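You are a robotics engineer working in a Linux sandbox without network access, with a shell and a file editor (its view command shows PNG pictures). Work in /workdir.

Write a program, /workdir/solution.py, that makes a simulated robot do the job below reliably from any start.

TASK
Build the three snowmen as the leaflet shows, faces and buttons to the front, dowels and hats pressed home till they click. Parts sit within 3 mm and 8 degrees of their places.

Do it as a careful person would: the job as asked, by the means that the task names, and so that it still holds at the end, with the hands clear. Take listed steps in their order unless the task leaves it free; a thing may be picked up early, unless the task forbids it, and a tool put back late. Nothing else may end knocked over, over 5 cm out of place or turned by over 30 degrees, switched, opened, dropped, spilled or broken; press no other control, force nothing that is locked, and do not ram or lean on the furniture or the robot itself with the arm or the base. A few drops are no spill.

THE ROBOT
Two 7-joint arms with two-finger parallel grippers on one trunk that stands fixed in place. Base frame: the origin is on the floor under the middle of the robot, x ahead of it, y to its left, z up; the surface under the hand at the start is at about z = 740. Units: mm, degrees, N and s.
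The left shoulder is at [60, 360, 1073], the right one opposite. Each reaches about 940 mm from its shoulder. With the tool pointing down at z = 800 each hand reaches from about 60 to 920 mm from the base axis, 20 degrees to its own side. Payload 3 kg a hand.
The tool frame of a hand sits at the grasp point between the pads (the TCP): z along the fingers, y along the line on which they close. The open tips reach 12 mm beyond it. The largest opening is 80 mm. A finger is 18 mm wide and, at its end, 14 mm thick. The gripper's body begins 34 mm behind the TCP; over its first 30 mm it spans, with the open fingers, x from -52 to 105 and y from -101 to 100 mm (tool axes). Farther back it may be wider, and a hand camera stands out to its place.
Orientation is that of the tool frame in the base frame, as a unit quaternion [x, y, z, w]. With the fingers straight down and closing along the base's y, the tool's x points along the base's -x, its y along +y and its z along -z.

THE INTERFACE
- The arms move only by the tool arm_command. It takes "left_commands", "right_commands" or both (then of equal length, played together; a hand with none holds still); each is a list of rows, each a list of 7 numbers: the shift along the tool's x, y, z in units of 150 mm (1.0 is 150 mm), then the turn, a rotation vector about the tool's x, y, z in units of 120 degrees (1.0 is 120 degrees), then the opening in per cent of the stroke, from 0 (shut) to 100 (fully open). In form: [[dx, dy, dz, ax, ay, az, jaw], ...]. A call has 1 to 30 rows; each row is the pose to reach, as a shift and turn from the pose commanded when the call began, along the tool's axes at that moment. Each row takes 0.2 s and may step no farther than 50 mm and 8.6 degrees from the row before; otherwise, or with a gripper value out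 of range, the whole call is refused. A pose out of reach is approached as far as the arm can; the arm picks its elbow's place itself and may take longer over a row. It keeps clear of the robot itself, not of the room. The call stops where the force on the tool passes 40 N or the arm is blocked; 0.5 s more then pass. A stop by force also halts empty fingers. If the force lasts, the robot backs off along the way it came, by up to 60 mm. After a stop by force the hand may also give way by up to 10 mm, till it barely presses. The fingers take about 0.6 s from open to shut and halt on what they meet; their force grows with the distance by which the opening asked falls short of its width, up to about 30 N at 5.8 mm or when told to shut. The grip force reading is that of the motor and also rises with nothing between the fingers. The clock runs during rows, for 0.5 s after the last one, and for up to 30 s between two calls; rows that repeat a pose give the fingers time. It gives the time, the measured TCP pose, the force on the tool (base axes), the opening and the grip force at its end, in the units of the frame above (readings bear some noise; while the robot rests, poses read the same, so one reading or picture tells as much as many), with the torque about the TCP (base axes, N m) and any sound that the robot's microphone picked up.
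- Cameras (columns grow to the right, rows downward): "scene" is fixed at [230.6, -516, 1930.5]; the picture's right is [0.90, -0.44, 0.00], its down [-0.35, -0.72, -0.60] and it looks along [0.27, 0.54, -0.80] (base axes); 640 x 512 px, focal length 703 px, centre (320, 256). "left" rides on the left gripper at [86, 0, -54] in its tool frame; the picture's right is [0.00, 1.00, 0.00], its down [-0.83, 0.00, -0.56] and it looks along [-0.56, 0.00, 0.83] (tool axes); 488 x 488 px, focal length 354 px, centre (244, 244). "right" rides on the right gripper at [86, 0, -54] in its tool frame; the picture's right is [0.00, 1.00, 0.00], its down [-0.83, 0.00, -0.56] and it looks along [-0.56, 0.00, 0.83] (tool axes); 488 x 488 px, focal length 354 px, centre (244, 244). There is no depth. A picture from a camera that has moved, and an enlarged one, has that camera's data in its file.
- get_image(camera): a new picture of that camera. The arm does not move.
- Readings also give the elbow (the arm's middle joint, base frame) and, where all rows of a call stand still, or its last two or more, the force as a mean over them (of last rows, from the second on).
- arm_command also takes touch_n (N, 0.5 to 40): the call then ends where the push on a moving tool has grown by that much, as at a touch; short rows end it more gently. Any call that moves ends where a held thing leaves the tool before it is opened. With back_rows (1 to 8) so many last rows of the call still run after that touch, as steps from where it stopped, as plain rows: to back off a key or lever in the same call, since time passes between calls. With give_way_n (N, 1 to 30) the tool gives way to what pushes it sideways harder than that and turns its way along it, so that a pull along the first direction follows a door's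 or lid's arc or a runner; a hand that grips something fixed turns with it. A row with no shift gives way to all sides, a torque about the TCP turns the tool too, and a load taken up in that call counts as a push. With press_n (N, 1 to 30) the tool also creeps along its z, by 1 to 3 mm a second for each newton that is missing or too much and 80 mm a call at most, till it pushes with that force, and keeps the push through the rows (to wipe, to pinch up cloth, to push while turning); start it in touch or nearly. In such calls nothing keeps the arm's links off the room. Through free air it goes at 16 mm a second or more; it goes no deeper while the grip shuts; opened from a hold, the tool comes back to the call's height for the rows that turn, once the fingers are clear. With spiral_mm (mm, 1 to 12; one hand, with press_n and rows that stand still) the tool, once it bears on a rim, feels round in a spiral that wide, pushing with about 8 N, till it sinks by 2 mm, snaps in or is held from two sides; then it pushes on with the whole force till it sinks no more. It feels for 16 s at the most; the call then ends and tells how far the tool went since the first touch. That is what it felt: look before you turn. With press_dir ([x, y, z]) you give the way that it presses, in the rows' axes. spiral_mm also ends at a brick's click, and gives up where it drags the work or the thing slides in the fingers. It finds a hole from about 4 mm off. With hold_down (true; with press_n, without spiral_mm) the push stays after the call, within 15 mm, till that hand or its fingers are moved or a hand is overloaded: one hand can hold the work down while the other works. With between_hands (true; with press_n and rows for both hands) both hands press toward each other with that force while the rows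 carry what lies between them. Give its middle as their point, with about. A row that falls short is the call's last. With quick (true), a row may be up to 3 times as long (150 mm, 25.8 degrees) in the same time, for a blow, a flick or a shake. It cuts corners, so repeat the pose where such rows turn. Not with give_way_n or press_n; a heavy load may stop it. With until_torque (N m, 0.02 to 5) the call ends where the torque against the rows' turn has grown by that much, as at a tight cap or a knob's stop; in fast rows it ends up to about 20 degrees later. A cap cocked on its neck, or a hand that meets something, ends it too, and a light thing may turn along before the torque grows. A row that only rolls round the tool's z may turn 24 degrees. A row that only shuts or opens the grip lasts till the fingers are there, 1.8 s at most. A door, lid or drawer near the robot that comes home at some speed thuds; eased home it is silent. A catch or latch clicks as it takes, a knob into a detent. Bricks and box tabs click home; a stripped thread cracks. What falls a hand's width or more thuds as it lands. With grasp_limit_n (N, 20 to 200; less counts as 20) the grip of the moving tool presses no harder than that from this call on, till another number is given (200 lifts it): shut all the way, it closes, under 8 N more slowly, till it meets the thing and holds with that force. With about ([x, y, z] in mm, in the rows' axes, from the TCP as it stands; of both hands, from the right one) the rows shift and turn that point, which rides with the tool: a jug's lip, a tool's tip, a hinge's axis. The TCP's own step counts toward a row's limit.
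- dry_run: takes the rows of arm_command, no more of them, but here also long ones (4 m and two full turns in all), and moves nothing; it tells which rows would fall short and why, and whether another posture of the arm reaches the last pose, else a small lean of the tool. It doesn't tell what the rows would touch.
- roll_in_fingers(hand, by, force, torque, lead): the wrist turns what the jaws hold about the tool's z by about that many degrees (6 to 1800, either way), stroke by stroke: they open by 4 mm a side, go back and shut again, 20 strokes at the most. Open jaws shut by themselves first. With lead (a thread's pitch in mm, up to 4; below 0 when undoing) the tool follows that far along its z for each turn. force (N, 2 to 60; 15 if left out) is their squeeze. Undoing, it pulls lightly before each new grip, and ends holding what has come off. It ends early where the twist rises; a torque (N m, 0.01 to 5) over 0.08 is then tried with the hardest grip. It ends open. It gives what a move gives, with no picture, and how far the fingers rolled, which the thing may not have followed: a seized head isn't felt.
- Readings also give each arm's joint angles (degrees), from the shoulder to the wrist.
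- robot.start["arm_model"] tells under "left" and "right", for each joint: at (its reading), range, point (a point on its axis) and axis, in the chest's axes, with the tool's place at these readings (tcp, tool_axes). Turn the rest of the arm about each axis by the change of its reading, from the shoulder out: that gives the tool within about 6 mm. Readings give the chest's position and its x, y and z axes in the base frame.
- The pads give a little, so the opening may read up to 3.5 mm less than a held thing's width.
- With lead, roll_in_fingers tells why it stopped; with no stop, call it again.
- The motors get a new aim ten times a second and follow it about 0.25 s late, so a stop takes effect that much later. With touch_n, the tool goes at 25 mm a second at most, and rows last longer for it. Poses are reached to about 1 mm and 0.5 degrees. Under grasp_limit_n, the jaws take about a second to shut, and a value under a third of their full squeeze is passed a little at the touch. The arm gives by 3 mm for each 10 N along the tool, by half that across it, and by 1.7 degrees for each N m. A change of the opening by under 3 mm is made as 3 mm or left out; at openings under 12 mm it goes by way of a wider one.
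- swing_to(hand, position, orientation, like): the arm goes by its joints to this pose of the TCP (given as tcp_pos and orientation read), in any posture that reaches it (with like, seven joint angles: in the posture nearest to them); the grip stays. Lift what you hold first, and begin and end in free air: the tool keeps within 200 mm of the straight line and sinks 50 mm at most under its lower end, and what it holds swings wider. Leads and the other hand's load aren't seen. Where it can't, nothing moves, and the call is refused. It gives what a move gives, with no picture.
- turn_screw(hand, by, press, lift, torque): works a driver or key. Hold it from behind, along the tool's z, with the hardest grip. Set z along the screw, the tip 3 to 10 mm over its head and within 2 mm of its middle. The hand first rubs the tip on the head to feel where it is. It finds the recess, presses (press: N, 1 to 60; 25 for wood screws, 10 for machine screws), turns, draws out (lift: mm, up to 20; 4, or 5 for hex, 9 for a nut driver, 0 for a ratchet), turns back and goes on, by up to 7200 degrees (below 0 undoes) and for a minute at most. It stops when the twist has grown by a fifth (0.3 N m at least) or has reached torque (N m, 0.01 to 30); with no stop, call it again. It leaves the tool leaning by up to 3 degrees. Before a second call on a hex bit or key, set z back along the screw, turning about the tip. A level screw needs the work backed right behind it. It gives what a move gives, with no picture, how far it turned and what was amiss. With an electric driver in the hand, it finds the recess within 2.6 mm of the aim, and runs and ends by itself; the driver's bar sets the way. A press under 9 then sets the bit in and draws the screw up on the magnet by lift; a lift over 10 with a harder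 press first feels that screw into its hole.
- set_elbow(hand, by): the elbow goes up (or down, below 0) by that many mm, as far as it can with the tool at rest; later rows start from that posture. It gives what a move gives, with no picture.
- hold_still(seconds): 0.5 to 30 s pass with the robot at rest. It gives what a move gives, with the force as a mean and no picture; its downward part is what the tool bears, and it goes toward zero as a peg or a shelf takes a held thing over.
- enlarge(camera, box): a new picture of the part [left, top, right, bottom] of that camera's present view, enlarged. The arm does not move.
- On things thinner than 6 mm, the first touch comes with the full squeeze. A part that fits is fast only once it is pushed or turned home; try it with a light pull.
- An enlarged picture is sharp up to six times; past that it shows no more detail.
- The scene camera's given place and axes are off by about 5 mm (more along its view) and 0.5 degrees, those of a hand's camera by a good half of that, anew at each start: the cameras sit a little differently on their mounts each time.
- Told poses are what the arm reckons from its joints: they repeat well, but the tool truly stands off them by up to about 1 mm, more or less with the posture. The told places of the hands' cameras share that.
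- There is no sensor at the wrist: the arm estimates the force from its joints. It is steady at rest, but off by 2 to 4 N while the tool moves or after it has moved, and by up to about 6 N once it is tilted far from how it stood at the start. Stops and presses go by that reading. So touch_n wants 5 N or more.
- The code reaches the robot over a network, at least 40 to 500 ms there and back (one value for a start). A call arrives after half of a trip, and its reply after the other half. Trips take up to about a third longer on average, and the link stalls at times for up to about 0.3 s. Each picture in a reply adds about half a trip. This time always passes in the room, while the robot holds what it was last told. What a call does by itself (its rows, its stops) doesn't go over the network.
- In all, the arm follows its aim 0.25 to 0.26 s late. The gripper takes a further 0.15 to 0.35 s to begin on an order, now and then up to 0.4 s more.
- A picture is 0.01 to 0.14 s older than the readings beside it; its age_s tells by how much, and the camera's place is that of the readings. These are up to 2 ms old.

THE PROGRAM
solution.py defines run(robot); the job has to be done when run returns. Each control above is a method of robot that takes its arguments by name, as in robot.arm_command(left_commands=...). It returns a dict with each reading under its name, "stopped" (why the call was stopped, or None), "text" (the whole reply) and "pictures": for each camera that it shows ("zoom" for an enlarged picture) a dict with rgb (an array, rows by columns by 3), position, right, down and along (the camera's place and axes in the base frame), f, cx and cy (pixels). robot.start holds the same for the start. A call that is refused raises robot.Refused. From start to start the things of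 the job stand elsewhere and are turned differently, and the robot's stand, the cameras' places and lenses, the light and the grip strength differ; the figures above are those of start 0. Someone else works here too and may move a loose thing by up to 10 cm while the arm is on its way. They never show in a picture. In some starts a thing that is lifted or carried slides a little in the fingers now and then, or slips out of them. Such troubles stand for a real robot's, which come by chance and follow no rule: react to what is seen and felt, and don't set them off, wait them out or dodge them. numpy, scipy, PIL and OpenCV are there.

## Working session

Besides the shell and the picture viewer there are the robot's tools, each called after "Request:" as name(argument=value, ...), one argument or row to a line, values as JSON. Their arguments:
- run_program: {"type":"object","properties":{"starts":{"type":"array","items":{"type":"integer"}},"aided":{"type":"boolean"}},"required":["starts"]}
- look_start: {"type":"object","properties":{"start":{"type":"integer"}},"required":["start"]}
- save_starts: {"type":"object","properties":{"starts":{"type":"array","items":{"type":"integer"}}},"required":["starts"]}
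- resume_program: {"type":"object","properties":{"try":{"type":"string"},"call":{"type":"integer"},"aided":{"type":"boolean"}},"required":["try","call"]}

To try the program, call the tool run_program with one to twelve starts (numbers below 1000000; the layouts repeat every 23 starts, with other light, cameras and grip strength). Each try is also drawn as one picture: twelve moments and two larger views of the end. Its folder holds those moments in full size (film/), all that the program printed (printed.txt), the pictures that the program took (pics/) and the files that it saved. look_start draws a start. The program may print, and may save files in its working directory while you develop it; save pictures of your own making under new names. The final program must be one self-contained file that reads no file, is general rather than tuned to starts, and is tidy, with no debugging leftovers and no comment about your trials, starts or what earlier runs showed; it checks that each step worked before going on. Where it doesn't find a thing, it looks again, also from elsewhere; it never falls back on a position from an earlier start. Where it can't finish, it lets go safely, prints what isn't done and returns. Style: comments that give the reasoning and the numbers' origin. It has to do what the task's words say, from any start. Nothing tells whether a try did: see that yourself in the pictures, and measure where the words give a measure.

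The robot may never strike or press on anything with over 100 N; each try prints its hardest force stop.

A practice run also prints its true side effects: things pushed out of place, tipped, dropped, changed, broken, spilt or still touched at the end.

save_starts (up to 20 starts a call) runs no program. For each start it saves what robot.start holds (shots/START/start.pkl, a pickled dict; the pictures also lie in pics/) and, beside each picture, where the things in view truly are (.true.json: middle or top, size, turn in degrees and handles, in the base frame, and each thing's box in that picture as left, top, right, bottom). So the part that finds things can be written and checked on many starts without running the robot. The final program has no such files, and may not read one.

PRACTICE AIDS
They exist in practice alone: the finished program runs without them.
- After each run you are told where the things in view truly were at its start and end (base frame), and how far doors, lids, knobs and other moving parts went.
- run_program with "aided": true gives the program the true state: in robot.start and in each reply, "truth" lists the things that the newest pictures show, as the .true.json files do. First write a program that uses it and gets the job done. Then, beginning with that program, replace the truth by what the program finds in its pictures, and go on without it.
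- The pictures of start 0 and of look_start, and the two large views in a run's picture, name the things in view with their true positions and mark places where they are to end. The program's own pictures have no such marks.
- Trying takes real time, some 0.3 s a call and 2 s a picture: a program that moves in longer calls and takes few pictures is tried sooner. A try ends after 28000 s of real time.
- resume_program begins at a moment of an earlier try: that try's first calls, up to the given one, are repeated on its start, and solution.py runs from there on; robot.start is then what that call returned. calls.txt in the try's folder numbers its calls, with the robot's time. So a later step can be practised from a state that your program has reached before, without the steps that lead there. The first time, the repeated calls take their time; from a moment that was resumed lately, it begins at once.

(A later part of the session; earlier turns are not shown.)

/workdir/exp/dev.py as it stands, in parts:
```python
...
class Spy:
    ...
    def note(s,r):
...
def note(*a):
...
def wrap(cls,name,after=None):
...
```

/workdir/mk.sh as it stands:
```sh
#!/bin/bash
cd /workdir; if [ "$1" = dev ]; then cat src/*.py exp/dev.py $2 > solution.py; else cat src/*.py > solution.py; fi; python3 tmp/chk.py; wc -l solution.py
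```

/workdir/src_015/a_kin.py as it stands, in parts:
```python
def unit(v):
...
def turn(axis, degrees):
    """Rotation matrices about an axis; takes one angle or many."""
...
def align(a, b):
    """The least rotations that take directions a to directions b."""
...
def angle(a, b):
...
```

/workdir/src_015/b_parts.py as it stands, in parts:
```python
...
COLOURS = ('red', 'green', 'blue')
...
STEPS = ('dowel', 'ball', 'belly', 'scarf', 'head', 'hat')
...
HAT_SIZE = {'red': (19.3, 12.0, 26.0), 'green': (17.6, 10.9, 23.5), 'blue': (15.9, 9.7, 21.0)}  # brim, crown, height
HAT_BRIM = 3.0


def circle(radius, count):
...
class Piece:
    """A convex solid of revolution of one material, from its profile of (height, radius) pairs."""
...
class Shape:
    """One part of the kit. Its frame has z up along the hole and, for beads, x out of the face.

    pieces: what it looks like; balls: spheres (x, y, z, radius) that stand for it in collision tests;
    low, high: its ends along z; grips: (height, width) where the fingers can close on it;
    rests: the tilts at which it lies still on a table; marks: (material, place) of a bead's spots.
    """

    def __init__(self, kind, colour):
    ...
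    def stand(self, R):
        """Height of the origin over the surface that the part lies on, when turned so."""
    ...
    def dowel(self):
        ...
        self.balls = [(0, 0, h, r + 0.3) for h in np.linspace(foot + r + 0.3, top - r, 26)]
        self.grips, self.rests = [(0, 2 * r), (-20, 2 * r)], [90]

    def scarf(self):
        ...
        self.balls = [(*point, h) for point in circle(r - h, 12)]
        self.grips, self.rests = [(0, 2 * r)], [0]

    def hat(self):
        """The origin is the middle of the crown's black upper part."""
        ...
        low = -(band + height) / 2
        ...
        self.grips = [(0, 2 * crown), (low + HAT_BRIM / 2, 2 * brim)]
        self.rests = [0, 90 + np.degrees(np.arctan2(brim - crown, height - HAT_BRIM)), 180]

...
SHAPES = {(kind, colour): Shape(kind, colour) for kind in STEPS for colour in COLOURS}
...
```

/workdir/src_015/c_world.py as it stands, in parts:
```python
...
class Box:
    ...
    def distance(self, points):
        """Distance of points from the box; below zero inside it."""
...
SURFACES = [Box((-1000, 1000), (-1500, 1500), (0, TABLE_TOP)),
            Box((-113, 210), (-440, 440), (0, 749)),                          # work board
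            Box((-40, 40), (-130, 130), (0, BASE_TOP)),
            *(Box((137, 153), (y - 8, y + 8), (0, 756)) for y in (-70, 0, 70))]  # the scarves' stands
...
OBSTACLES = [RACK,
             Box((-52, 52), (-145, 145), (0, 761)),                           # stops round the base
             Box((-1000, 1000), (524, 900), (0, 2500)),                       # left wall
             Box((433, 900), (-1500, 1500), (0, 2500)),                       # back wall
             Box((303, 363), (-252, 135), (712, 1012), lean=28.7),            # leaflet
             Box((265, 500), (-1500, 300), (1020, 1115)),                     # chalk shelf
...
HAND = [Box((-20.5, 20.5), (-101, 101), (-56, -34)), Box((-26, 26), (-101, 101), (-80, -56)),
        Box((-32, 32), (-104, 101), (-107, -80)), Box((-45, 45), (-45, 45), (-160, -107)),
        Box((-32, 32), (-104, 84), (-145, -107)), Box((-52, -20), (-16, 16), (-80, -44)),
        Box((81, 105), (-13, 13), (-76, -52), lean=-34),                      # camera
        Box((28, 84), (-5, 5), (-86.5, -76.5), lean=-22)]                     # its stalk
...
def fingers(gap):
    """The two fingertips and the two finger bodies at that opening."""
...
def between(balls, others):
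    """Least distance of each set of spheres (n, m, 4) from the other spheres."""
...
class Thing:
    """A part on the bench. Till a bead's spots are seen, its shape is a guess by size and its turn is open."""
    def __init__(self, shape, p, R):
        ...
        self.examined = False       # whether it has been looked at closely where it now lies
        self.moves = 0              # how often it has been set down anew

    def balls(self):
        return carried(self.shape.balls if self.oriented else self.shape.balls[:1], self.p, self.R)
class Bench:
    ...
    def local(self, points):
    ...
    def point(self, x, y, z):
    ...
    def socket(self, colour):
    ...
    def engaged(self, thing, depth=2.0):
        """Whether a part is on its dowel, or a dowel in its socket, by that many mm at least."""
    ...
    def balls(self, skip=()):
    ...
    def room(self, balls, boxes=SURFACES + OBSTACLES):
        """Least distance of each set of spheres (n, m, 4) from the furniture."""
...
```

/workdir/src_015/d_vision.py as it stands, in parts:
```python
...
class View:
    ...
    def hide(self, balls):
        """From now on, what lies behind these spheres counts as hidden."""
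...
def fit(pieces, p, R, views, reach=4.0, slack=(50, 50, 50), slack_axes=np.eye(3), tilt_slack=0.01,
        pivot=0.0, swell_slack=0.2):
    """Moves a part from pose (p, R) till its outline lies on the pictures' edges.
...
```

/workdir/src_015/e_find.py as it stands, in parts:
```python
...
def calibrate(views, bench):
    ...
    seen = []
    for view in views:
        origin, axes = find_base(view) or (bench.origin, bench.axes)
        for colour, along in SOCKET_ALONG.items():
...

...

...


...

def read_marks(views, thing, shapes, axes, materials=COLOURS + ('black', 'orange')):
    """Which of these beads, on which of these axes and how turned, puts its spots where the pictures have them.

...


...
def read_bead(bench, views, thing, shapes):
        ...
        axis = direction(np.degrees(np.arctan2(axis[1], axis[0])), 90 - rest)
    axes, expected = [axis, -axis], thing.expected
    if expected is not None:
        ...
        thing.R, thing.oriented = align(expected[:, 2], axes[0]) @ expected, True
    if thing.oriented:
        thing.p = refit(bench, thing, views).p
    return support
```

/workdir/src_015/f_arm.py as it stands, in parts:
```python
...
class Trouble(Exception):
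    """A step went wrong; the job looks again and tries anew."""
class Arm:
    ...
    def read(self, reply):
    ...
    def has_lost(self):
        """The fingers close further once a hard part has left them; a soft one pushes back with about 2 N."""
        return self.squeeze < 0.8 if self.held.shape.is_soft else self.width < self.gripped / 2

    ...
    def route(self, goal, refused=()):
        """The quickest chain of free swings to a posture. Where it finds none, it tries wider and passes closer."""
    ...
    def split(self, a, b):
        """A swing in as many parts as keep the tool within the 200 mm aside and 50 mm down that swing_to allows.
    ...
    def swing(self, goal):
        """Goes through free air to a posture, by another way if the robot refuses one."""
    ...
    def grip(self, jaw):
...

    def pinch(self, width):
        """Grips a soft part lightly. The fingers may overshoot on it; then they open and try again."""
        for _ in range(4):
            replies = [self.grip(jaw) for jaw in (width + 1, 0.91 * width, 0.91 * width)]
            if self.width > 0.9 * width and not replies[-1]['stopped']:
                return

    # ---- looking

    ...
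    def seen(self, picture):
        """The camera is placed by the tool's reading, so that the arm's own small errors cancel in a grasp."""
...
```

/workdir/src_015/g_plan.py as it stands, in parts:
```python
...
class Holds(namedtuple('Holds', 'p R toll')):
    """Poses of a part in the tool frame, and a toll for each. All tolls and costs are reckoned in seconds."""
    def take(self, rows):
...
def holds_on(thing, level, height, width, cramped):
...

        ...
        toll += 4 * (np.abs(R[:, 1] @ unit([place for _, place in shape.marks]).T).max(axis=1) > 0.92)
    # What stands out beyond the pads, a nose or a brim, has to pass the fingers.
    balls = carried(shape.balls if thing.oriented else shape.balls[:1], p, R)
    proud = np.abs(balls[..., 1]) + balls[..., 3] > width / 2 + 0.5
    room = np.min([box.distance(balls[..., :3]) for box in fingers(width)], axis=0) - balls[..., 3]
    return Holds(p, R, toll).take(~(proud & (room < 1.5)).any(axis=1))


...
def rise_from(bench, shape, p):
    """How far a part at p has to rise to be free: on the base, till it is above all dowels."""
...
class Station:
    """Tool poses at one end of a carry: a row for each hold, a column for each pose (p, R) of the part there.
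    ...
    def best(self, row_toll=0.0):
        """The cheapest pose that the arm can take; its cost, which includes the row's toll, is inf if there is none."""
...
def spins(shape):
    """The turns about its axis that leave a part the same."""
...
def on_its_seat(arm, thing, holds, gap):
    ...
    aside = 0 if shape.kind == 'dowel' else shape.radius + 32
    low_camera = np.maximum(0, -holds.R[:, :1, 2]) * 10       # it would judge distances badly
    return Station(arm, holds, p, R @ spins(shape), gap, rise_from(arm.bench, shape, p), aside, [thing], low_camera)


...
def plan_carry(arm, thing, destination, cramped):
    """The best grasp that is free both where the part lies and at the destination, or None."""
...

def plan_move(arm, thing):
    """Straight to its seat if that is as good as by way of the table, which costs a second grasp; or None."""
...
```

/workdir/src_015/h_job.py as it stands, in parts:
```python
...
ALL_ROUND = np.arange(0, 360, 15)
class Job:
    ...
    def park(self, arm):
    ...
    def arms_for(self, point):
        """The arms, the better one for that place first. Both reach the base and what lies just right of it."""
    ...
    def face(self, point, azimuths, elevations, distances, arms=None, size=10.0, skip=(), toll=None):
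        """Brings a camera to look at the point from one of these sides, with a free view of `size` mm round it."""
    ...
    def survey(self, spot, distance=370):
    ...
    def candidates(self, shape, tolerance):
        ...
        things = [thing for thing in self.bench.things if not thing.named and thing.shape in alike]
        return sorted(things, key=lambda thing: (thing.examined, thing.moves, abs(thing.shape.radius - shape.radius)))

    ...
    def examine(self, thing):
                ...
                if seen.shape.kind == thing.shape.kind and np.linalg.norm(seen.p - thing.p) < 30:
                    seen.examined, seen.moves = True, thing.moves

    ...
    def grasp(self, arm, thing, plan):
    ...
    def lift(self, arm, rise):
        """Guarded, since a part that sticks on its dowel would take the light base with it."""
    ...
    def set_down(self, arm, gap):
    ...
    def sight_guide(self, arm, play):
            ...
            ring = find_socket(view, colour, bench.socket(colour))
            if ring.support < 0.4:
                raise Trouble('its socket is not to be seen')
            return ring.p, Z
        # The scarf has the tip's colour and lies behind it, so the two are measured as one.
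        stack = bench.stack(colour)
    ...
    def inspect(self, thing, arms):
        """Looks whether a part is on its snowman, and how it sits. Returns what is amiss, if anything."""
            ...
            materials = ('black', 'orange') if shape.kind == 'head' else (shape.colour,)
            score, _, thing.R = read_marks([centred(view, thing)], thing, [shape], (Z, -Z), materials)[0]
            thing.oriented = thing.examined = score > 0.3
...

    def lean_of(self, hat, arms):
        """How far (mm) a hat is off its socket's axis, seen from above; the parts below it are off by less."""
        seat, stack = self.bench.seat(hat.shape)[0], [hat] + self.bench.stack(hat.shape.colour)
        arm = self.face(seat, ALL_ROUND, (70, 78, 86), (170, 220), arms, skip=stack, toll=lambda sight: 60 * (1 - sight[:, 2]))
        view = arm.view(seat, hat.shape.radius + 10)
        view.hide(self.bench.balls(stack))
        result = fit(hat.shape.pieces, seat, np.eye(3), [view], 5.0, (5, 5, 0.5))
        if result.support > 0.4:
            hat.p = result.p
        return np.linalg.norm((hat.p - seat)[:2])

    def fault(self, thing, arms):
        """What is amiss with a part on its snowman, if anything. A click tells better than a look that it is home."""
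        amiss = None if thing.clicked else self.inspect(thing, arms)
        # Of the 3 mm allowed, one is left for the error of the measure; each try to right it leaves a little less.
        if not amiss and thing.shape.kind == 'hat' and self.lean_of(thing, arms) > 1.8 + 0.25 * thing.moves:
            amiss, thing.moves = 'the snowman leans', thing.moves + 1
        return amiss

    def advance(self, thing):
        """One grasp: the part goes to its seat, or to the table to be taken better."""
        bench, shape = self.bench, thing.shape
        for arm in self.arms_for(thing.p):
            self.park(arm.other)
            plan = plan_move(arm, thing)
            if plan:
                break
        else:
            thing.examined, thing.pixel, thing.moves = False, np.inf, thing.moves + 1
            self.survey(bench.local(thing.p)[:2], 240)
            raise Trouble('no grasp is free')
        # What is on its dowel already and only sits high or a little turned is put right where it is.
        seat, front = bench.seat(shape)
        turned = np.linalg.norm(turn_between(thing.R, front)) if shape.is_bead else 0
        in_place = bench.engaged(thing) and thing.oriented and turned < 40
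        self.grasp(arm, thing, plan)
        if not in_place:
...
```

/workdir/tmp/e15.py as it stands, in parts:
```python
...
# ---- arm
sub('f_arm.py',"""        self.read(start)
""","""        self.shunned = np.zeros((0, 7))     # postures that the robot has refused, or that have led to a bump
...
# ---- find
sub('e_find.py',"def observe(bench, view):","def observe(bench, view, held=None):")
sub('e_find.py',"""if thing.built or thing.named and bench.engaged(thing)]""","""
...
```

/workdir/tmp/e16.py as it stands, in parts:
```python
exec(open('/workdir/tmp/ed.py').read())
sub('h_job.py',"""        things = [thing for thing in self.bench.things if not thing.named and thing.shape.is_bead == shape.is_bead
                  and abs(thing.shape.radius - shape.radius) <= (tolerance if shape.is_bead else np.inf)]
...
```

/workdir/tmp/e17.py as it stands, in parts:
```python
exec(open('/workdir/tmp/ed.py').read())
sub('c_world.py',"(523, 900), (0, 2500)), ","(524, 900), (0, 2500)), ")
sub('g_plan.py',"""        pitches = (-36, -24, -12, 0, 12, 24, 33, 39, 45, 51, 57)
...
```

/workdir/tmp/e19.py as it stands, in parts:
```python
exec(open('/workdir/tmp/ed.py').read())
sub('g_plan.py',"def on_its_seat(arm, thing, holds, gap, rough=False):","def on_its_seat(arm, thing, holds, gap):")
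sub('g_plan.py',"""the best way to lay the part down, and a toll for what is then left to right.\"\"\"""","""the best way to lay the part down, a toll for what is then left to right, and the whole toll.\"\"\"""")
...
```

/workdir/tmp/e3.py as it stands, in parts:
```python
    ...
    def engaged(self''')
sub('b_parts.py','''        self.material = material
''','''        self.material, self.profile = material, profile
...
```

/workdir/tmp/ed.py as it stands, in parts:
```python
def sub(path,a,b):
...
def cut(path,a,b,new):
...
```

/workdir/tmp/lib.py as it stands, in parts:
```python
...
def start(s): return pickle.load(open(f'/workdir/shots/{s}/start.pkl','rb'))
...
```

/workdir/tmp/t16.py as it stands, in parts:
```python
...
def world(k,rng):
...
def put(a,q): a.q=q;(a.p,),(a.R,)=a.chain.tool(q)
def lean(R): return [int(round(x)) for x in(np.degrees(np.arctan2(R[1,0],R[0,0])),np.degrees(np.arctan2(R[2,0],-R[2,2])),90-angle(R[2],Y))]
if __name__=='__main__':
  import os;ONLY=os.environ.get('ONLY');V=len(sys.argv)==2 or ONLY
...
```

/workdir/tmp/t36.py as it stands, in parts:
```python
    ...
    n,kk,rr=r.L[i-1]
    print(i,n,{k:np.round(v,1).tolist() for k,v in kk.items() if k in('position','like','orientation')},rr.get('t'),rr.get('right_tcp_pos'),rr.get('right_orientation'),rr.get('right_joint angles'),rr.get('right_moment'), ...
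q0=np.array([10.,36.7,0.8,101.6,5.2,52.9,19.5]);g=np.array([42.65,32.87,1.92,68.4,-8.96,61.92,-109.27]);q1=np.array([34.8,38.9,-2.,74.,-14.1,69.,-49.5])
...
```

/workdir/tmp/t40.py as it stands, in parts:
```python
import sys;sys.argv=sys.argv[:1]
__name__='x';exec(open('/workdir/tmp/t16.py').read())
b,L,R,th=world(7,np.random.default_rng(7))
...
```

```bash
cd /workdir && cat > tmp/e1.py <<'E'
exec(open('/workdir/tmp/ed.py').read())
sub('f_arm.py',"self.squeeze < 0.8 if","self.squeeze < 0.55 if")
cut('f_arm.py','    def pinch(self, width):','    # ---- looking','''    def pinch(self, width):
        """Grips a soft part with about 2 N. Where the fingers overshoot or press too little, they open and try again."""
        for share in 0.91, 0.895, 0.895, 0.88:
            replies = [self.grip(jaw) for jaw in (width + 1, share * width, share * width)]
            if self.width > (share - 0.01) * width and self.squeeze > 1.4 and not replies[-1]['stopped']:
                return

''')
sub('h_job.py','''            if ring.support < 0.4:
                raise Trouble('its socket is not to be seen')
            return ring.p, Z
''','''            # Where the fingers hide the ring, its place from the calibration has to do.
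            return ring.p if ring.support > 0.4 else bench.socket(colour), Z
''')
cut('h_job.py','    def lean_of(self, hat, arms):','    def advance(self, thing):','''    def lean_of(self, hat, arms):
        """How far (mm) a hat is off its socket's axis; the parts below it are off by less.

        Its brim is measured from above, from two sides so that the camera's errors cancel. Against the
        dark base it shows only by its tone, and a bead's outline may lie close beside it.
        """
        seat, stack = self.bench.seat(hat.shape)[0], [hat] + self.bench.stack(hat.shape.colour)
        brim, places, sides = [Piece(None, hat.shape.pieces[0].profile)], [], []

        def toll(sight):
            return 60 * (1 - sight[:, 2]) + sum(4 * unit(sight[:, :2]) @ side for side in sides)

        while len(places) < 2 and len(sides) < 4:
            arm = self.face(seat, ALL_ROUND, (70, 78, 86), (170, 220), arms, skip=stack, toll=toll)
            view = arm.view(seat, hat.shape.radius + 10)
            view.hide(self.bench.balls(stack))
            sides.append(unit(view.eye[:2] - seat[:2]))
            result = max((fit(brim, seat + shift, np.eye(3), [view], 4.0, (5, 5, 0.5), swell_slack=0.4)
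                          for shift in circle(2.5, 3)), key=lambda result: result.support)
            if result.support > 0.75:
                places.append(result.p)
        if not places:
            self.bench.things.remove(hat)
            raise Trouble('it is not on its snowman')
        hat.p = np.mean(places, axis=0)
        return np.linalg.norm((hat.p - seat)[:2])

    def fault(self, thing, arms):
        """What is amiss with a part on its snowman, if anything. A click tells better than a look that it is home."""
        amiss = None if thing.clicked else self.inspect(thing, arms)
        # Of the 3 mm allowed, 1.3 are left for the error of the measure; each try to right it leaves a little less.
        if not amiss and thing.shape.kind == 'hat' and self.lean_of(thing, arms) > 1.7 + 0.2 * thing.moves:
            amiss, thing.moves = 'the snowman leans', thing.moves + 1
        return amiss

''')
cut('e_find.py','    axes, expected = [axis, -axis], thing.expected','    if thing.oriented:\n        thing.p = refit','''    expected = thing.expected
    as_left = expected is not None and abs(axis @ expected[:, 2]) > 0.9
    axis = -axis if as_left and axis @ expected[:, 2] < 0 else axis
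    thing.R = align(Z, axis)
    shapes = [thing.shape] if thing.named else [shape for shape in shapes if abs(shape.radius - thing.shape.radius) < 2.6]
    # One that lies as the hand has left it keeps its top, unless the spots clearly show that this was mistaken.
    readings = read_marks(shifted, thing, shapes, {0: axis, 1.2 * as_left + 1e-9: -axis})
    if readings and readings[0][0] > 0:
        (score, shape, R), rival = readings[0], readings[1][0]
        thing.hint = R[:, 0]
        # Spots seen at the bead's limb are placed badly, and don't tell top from bottom.
        if min(angle(R[:, 0], view.eye - thing.p) for view in views) < 62 and score > max(0.45, rival + 0.6):
            thing.shape, thing.R, thing.named, thing.oriented = shape, R, True, True
    if not thing.oriented and as_left and (expected[2, 0] < -0.4 or len(views) >= 3):
        # Its spots are out of sight, so its turn is taken from the hand as well.
        thing.R, thing.oriented = align(expected[:, 2], axis) @ expected, True
''')
sub('e_find.py',"readings = read_marks(shifted, thing, shapes, {0: axis, 1.2 * as_left + 1e-9: -axis})","readings = read_marks(shifted, thing, shapes, axis, 1.2 * as_left)")
cut('e_find.py','def read_marks(views','    for view in views:\n        seen = {material','''def read_marks(views, thing, shapes, axis, head_start=0.0, materials=COLOURS + ('black', 'orange')):
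    """Which of these beads, which way up on the axis and how turned, puts its spots where the pictures have them.

    Returns (score, shape, orientation) for each bead and way up, the best first. A spot where it should be
    counts for up to one, and one that is missing or too many counts one against. A bead with its top along
    the axis has the `head_start` over one upside down.
    """
    readings, p = [], thing.p
    for shape, (up, score) in product(shapes, ((axis, 0.0), (-axis, -head_start))):
        R = align(Z, up) @ turn(Z, np.arange(0, 360, 0.5))
        readings.append([np.full(len(R), score), shape, R])
''')
sub('h_job.py',"thing, [shape], (Z, -Z), materials)[0]","thing, [shape], Z, materials=materials)[0]")
sub('g_plan.py','''    low_camera = np.maximum(0, -holds.R[:, :1, 2]) * 10       # it would judge distances badly
    return Station(arm, holds, p, R @ spins(shape), gap, rise_from(arm.bench, shape, p), aside, [thing], low_camera)
''','''    toll = np.maximum(0, -holds.R[:, :1, 2]) * 10       # a low camera would judge distances badly
    if shape.kind == 'dowel':
        toll += 6 * (holds.R[:, :1, 2] > 0.68)          # and one that looks along a dowel has the fingers before the socket
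    return Station(arm, holds, p, R @ spins(shape), gap, rise_from(arm.bench, shape, p), aside, [thing], toll)
''')
E
python3 tmp/e1.py && ./mk.sh && cat src/a_kin.py | head -50
cat > tmp/t32.py <<'E'
exec(open('/workdir/tmp/t16.py').read().split("if __name__")[0])
rng=np.random.default_rng(1)
for k,kind,tilt in [(0,'dowel',90)]*6+[(3,'dowel',90)]*2+[(0,'hat',1),(0,'hat',1),(0,'hat',180),(3,'hat',180),(0,'scarf',90),(0,'scarf',180)]:
    b,L,R,th=world(k,rng);c=COLOURS[rng.integers(3)];s=SHAPES[kind,c];x=th[s]
    for kk in STEPS[:STEPS.index(kind)]:
        for cc in COLOURS:
            y=th.get(SHAPES[kk,cc])
            if y is None: y=Thing(SHAPES[kk,cc],0,0);b.things.append(y)
            y.p,y.R=b.seat(y.shape);y.built=y.named=y.oriented=True
    if tilt==1: tilt=s.rests[1]
    while True:
        x.R=turn(Z,rng.uniform(0,360))@turn(Y,tilt);x.p=b.point(rng.uniform(-100,170),rng.uniform(-380,100),0);x.p[2]=749+s.stand(x.R)
        if between(x.balls()[None],b.balls([x]))[0]>1 and b.room(x.balls()[None],OBSTACLES+SURFACES[2:])[0]>0: break
    out=f'{s.name} {tilt:.0f} {b.local(x.p).round()} az {np.degrees(np.arctan2(x.R[1,2],x.R[0,2])):.0f}:'
    for it in range(5):
        t=time.time()
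        for a in (L,R) if b.local(x.p)[1]>-140 else (R,L):
            put(a.other,a.other.park);P=plan_move(a,x)
            if P: break
        if P is None: out+=' X';break
        put(a,P.pick.posture);a.held=x;a.hold=P.hold.p,P.hold.R;a.jaw=a.width=P.width
        ch=P.destination(a,x,Holds(P.hold.p[None],P.hold.R[None],0),P.gap).best()
        out+=f'\n    {a.side} {P.destination.__name__} {P.cost:.0f} w{P.width:.0f} {lean(P.pick.R)} {P.hold.p.round(1)}->{lean(ch.R)} tilt {angle((ch.R@P.hold.R)[:,2],Z):.0f} {time.time()-t:.0f}s'
        put(a,ch.posture);a.held=None;a.jaw=a.width=80;x.p,x.R=ch.p+ch.R@P.hold.p,ch.R@P.hold.R
        if P.destination is on_its_seat: break
        x.moves+=1
    print(out,flush=True)
E
timeout 550 python3 tmp/t32.py
```

```text
unused: [] ['misses', 'clearness', 'fitted']
2059 solution.py
def unit(v):
    v = np.asarray(v, float)
    return v / np.maximum(np.linalg.norm(v, axis=-1, keepdims=True), 1e-9)


def turn(axis, degrees):
    """Rotation matrices about an axis; takes one angle or many."""
    vector = np.asarray(degrees, float)[..., None] * unit(axis)
    matrices = Rotation.from_rotvec(vector.reshape(-1, 3), degrees=True).as_matrix()
    return matrices.reshape(vector.shape[:-1] + (3, 3))


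def turn_between(a, b):
    """Rotation vector (degrees, base axes) that takes orientation a to orientation b."""
    relative = b @ np.swapaxes(a, -1, -2)
    vector = Rotation.from_matrix(relative.reshape(-1, 3, 3)).as_rotvec(degrees=True)
    return vector.reshape(relative.shape[:-2] + (3,))


def align(a, b):
    """The least rotations that take directions a to directions b."""
    axis = np.cross(a, b)
    return turn(axis + 1e-7 * np.cross(a, (0.6, 0.8, 0.01)), angle(a, b))


def upright(R):
    """The nearest orientation whose z points straight up."""
    return align(R[:, 2], Z) @ R


def angle(a, b):
    return np.degrees(np.arccos(np.clip(np.sum(unit(a) * unit(b), axis=-1), -1, 1)))


def grid(*values):
    """All combinations of the values, as one flat array for each."""
    return [array.ravel() for array in np.meshgrid(*values, indexing='ij')]


class Chain:
    """Kinematics of one arm, from the model that the robot tells. Works on many postures at once."""

    def __init__(self, model, chest_position, chest_axes):
        chest = np.array(chest_axes, float).T
        self.at = np.array(model['at'], float)
        self.low, self.high = np.array(model['range'], float).T
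        self.points = np.array(model['point']) @ chest.T + chest_position
        self.axes = unit(np.array(model['axis']) @ chest.T)
        self.tcp = chest @ model['tcp'] + chest_position
        self.tool_axes = Rotation.from_matrix(chest @ np.array(model['tool_axes']).T).as_matrix()
green dowel 90 [ 103. -245.  753.] az 94: X
green dowel 90 [  46. -247.  753.] az -99:
    right on_the_table 95 w8 [81, 36, 0] [-6.   0.   9.8]->[150, 36, 0] tilt 90 2s
    right on_its_seat 42 w8 [-30, -24, 0] [6.  0.  9.8]->[-45, 66, 0] tilt 0 2s
blue dowel 90 [  39. -324.  753.] az -11:
    right on_the_table 78 w8 [169, 0, 0] [6.  0.  9.8]->[180, 0, 0] tilt 90 3s
    right on_its_seat 43 w8 [0, -24, 0] [6.  0.  9.8]->[-60, 66, 0] tilt 0 2s
red dowel 90 [ -89. -126.  753.] az -30:
    left on_its_seat 42 w8 [-30, -24, 0] [6.  0.  9.8]->[120, 66, 0] tilt 0 2s
blue dowel 90 [121. -52. 753.] az 53:
    left on_the_table 81 w8 [-127, 0, 0] [-26.    0.    9.8]->[-120, 0, 0] tilt 90 3s
    left on_its_seat 50 w8 [60, -24, 0] [6.  0.  9.8]->[90, 66, 0] tilt 0 2s
green dowel 90 [-78.  31. 753.] az 69:
    left on_the_table 78 w8 [69, 0, 0] [6.  0.  9.8]->[75, 0, 0] tilt 90 3s
    left on_its_seat 40 w8 [75, -24, 0] [6.  0.  9.8]->[105, 66, 0] tilt 0 1s
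blue dowel 90 [ -24. -277.  753.] az -59:
    right on_the_table 73 w8 [121, 0, 0] [-6.   0.   9.8]->[150, 0, 0] tilt 90 3s
    right on_its_seat 44 w8 [-30, -24, 0] [6.  0.  9.8]->[-75, 66, 0] tilt 0 2s
blue dowel 90 [ 119. -216.  753.] az -132:
    right on_the_table 76 w8 [-132, 0, 0] [26.   0.   9.8]->[-45, 0, 0] tilt 90 3s
    right on_its_seat 39 w8 [-45, -24, 0] [6.  0.  9.8]->[-75, 66, 0] tilt 0 1s
blue hat 109 [ -80. -256.  760.] az 92:
    right on_the_table 51 w19 [-88, 1, 0] [3.5 0.  6.5]->[-135, 1, 0] tilt 109 4s
    right on_the_table 49 w19 [-135, 1, 0] [3.5 0.  6.5]->[-135, 1, 0] tilt 109 4s
    right on_the_table 49 w19 [-135, 1, 0] [3.5 0.  6.5]->[-135, 1, 0] tilt 109 3s
    right on_the_table 49 w19 [-135, 1, 0] [3.5 0.  6.5]->[-135, 1, 0] tilt 109 4s
    right on_the_table 49 w19 [-135, 1, 0] [3.5 0.  6.5]->[-135, 1, 0] tilt 109 4s
green hat 108 [  88. -318.  761.] az -85:
    right on_the_table 55 w22 [95, 0, 0] [5. 0. 9.]->[150, 0, 0] tilt 108 3s
    right on_the_table 47 w22 [150, 0, 0] [3.5 0.  6.5]->[150, 0, 0] tilt 108 4s
    right on_the_table 46 w22 [150, 0, 0] [3.5 0.  6.5]->[150, 0, 0] tilt 108 4s
    right on_the_table 46 w22 [150, 0, 0] [3.5 0.  6.5]->[150, 0, 0] tilt 108 3s
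    right on_the_table 46 w22 [150, 0, 0] [3.5 0.  6.5]->[150, 0, 0] tilt 108 3s
red hat 180 [  80. -161.  756.] az 152:
    right on_the_table 53 w39 [-103, -30, 0] [ 8.5  0.  17.7]->[-45, 42, 0] tilt 108 4s
    right on_the_table 50 w24 [135, 12, 0] [3.5 0.  6.5]->[135, 12, 0] tilt 108 3s
    right on_the_table 47 w24 [135, 12, 0] [3.5 0.  6.5]->[135, 12, 0] tilt 108 3s
    right on_the_table 47 w24 [135, 12, 0] [3.5 0.  6.5]->[135, 12, 0] tilt 108 3s
    right on_the_table 47 w24 [135, 12, 0] [3.5 0.  6.5]->[135, 12, 0] tilt 108 3s
green hat 180 [127. -31. 756.] az -149:
    left on_the_table 53 w35 [-104, 54, 0] [-12.4   0.   12. ]->[-150, -18, 0] tilt 108 5s
    left on_the_table 48 w22 [-150, 0, 0] [3.5 0.  6.5]->[-150, 0, 0] tilt 108 3s
    left on_the_table 47 w22 [-150, 0, 0] [3.5 0.  6.5]->[-150, 0, 0] tilt 108 3s
    left on_the_table 47 w22 [-150, 0, 0] [3.5 0.  6.5]->[-150, 0, 0] tilt 108 4s
    left on_the_table 47 w22 [-150, 0, 0] [3.5 0.  6.5]->[-150, 0, 0] tilt 108 4s
green scarf 90 [  -1. -327.  765.] az 161:
    right on_its_seat 34 w32 [-38, 54, -15] [-6.   0.   9.8]->[180, -36, 0] tilt 0 1s
green scarf 180 [114. -16. 753.] az -81: X
```

```bash
cd /workdir && cat > tmp/e2.py <<'E'
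exec(open('/workdir/tmp/ed.py').read())
sub('b_parts.py',"self.grips, self.rests = [(0, 2 * r), (-20, 2 * r)], [90]","self.grips, self.rests = [(height, 2 * r) for height in (0, -20, -50, -80)], [90]")
sub('b_parts.py',"self.grips, self.rests = [(0, 2 * r)], [0]","self.grips, self.rests = [(0, 2 * r)], [0, *FALLS_UPRIGHT]")
sub('b_parts.py',"height - HAT_BRIM)), 180]","height - HAT_BRIM)), 180, *FALLS_UPRIGHT]")
sub('b_parts.py',"HAT_BRIM = 3.0\n","HAT_BRIM = 3.0\nFALLS_UPRIGHT = (14, 28, 42)    # a hat tips over only at some 55 degrees, so let go at these it stands up again\n")
sub('b_parts.py',"rests: the tilts at which it lies still on a table;","rests: the tilts at which it may be left on a table;")
sub('g_plan.py','''    # What stands out beyond the pads, a nose or a brim, has to pass the fingers.
''','''    # What stands out beyond the pads, a nose or a brim, has to pass the fingers, and a dowel's end the palm.
''')
sub('g_plan.py','''    return Holds(p, R, toll).take(~(proud & (room < 1.5)).any(axis=1))
''','''    palm = HAND[0].distance(balls[..., :3]) - balls[..., 3]
    return Holds(p, R, toll).take(~(proud & (room < 1.5) | (palm < 0.5)).any(axis=1))
''')
cut('g_plan.py','def plan_move(arm, thing):',None,'''def plan_move(arm, thing, to_seat=True):
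    """Straight to its seat if that is as good as by way of the table, which costs a second grasp; or None."""
    for cramped in False, True:
        direct = plan_carry(arm, thing, on_its_seat, cramped) if to_seat and thing.named and thing.oriented else None
        detour = 18 + 15 * thing.moves
        if direct and direct.cost < detour + 8:
            return direct
        staged = plan_carry(arm, thing, on_the_table, cramped)
        if direct or staged:
            return direct if not staged or direct and direct.cost < staged.cost + detour else staged
    return None
''')
cut('h_job.py','    def advance(self, thing):','        # What is on its dowel already and only','''    def plan(self, thing, to_seat=True):
        """The first arm that has a free grasp, and that grasp."""
        for arm in self.arms_for(thing.p):
            self.park(arm.other)
            plan = plan_move(arm, thing, to_seat)
            if plan:
                return arm, plan
        return None, None

    def make_room(self, thing):
        """Sets one of the loose parts round a hemmed-in one aside, the nearest that can be had."""
        loose = [other for other in self.bench.things
                 if other is not thing and other.shape.kind != 'dowel' and not self.bench.engaged(other)]
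        for other in sorted(loose, key=lambda other: np.linalg.norm(other.p - thing.p)):
            if np.linalg.norm(other.p - thing.p) < 150:
                if other.shape.is_bead and not other.examined:
                    self.examine(other)
                arm, plan = self.plan(other, to_seat=False) if other in self.bench.things else (None, None)
                if plan:
                    self.grasp(arm, other, plan)
                    self.lift(arm, plan.pick.rise)
                    return self.set_down(arm, plan.gap)

    def advance(self, thing):
        """One grasp: the part goes to its seat, or to the table to be taken better."""
        bench, shape = self.bench, thing.shape
        arm, plan = self.plan(thing)
        if not plan:
            if thing.hemmed_in:
                self.make_room(thing)
            thing.examined, thing.pixel, thing.hemmed_in = False, np.inf, True
            self.survey(bench.local(thing.p)[:2], 240)
            raise Trouble('no grasp is free')
''')
sub('h_job.py',"seen.examined, seen.moves = True, thing.moves","seen.examined, seen.moves, seen.hemmed_in = True, thing.moves, thing.hemmed_in")
sub('c_world.py',"        self.moves = 0              # how often it has been set down anew\n","        self.moves = 0              # how often it has been set down anew\n        self.hemmed_in = False      # whether a search for a free grasp has failed on it before\n")
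sub('h_job.py',"key=lambda thing: (thing.examined, thing.moves, abs(thing.shape.radius - shape.radius)))","key=lambda thing: (thing.examined, thing.moves + thing.hemmed_in,\n                                                 abs(thing.shape.radius - shape.radius)))")
E
python3 tmp/e2.py && ./mk.sh && sed -i "s/,(0,'scarf',180)\]/,(0,'scarf',0),(0,'scarf',0),(0,'scarf',0)]/; s/        x.moves+=1/        x.moves+=1\n        if kind!='dowel' and angle(x.R[:,2],Z)<50: x.R=np.eye(3);x.p[2]=b.ground(x.p)+s.stand(x.R)/" tmp/t32.py && timeout 550 python3 tmp/t32.py
```

```text
unused: [] ['misses', 'clearness', 'fitted']
2084 solution.py
green dowel 90 [ 103. -245.  753.] az 94: X
green dowel 90 [  46. -247.  753.] az -99:
    right on_the_table 95 w8 [81, 36, 0] [-6.   0.   9.8]->[150, 36, 0] tilt 90 2s
    right on_its_seat 42 w8 [-30, -24, 0] [6.  0.  9.8]->[-45, 66, 0] tilt 0 1s
blue dowel 90 [  39. -324.  753.] az -11:
    right on_the_table 78 w8 [169, 0, 0] [6.  0.  9.8]->[180, 0, 0] tilt 90 3s
    right on_its_seat 43 w8 [0, -24, 0] [6.  0.  9.8]->[-60, 66, 0] tilt 0 2s
red dowel 90 [ -89. -126.  753.] az -30:
    left on_its_seat 42 w8 [-30, -24, 0] [6.  0.  9.8]->[120, 66, 0] tilt 0 2s
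blue dowel 90 [121. -52. 753.] az 53:
    left on_its_seat 46 w8 [53, -24, 0] [ 51.7   0.  -10.5]->[90, 66, 0] tilt 0 3s
green dowel 90 [-78.  31. 753.] az 69:
    left on_its_seat 47 w8 [69, -24, 0] [ 51.7   0.  -10.5]->[90, 66, 0] tilt 0 3s
blue dowel 90 [ -24. -277.  753.] az -59:
    right on_its_seat 47 w8 [-59, -24, 0] [ 51.7   0.  -10.5]->[-75, 66, 0] tilt 0 3s
blue dowel 90 [ 119. -216.  753.] az -132:
    right on_its_seat 45 w8 [-132, -24, 0] [ 51.7   0.  -10.5]->[-60, 66, 0] tilt 0 3s
blue hat 109 [ -80. -256.  760.] az 92:
    right on_the_table 36 w19 [92, -7, 0] [-5.  0.  9.]->[-45, 60, 0] tilt 42 3s
    right on_its_seat 4 w19 [-60, 6, 0] [0. 0. 6.]->[-15, 6, 0] tilt 0 2s
green hat 108 [  88. -318.  761.] az -85:
    right on_the_table 39 w22 [-85, 0, 0] [-6.   0.   9.8]->[-45, 66, 0] tilt 42 2s
    right on_its_seat 4 w22 [-60, 12, 0] [0. 0. 6.]->[0, 12, 0] tilt 0 2s
red hat 180 [  80. -161.  756.] az 152:
    right on_the_table 53 w39 [-103, -30, 0] [ 8.5  0.  17.7]->[-45, 42, 0] tilt 108 3s
    right on_the_table 29 w24 [-45, -18, 0] [-3.5  0.   6.5]->[-45, 62, 0] tilt 28 2s
    right on_its_seat 5 w24 [-60, 18, 0] [0. 0. 6.]->[0, 18, 0] tilt 0 1s
green hat 180 [127. -31. 756.] az -149:
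    left on_the_table 53 w35 [-104, 54, 0] [-12.4   0.   12. ]->[-150, -18, 0] tilt 108 4s
    left on_the_table 35 w22 [-150, 48, 0] [0.  0.  8.5]->[-105, -32, 0] tilt 28 3s
    left on_its_seat 4 w22 [-60, 0, 0] [0. 0. 6.]->[-120, 0, 0] tilt 0 3s
green scarf 90 [  -1. -327.  765.] az 161:
    right on_its_seat 34 w32 [-38, 54, -15] [-6.   0.   9.8]->[180, -36, 0] tilt 0 2s
green scarf 0 [114. -16. 753.] az 0:
    left on_its_seat 32 w32 [-120, 24, 0] [-6.   0.   9.8]->[-135, 24, 0] tilt 0 6s
blue scarf 0 [  86. -140.  753.] az 0:
    left on_its_seat 23 w28 [-165, 0, 0] [-6.   0.   9.8]->[-150, 0, 0] tilt 0 3s
green scarf 0 [ 108. -128.  753.] az 0:
    left on_its_seat 32 w32 [-135, 24, 0] [-6.   0.   9.8]->[-135, 24, 0] tilt 0 5s
```

```bash
cd /workdir && cat > exp/drop.py <<'E'

# ---- fault injection: opens the jaws during a carry
LIMIT[:]=[3200,70]
_approach=Job.approach
DROPPED=set()
def approach(self,arm,destination,gap):
    sh=arm.held.shape
    rng=np.random.default_rng([int(abs(self.robot.start['right_tcp_pos'][1])*10),list(SHAPES.values()).index(sh)])
    if sh not in DROPPED and rng.random()<(0.15 if sh.is_bead else 0.55):
        DROPPED.add(sh);mode=rng.choice([0,.3,.6,.85,1])
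        choice=destination(arm,arm.held,Holds(arm.hold[0][None],arm.hold[1][None],0),gap).best()
        if np.isfinite(choice.cost):
            if mode:
                way=[arm.q]+arm.route(choice.posture);at=mode*(len(way)-1);i=min(int(at),len(way)-2)
                arm.swing(way[i]+(way[i+1]-way[i])*(at-i))
            jaw=arm.jaw;arm.grip(arm.width+14);arm.grip(jaw)
            note('DROP',sh.name,mode,self.bench.local(arm.held.p).round())
            raise Trouble('dropped on purpose')
    return _approach(self,arm,destination,gap)
Job.approach=approach
wrap(Job,'make_room',lambda j,r,t:t.shape.name)
E
./mk.sh dev exp/drop.py
```

```text
unused: ['time'] ['misses', 'clearness', 'new', 'fitted']
2169 solution.py
```

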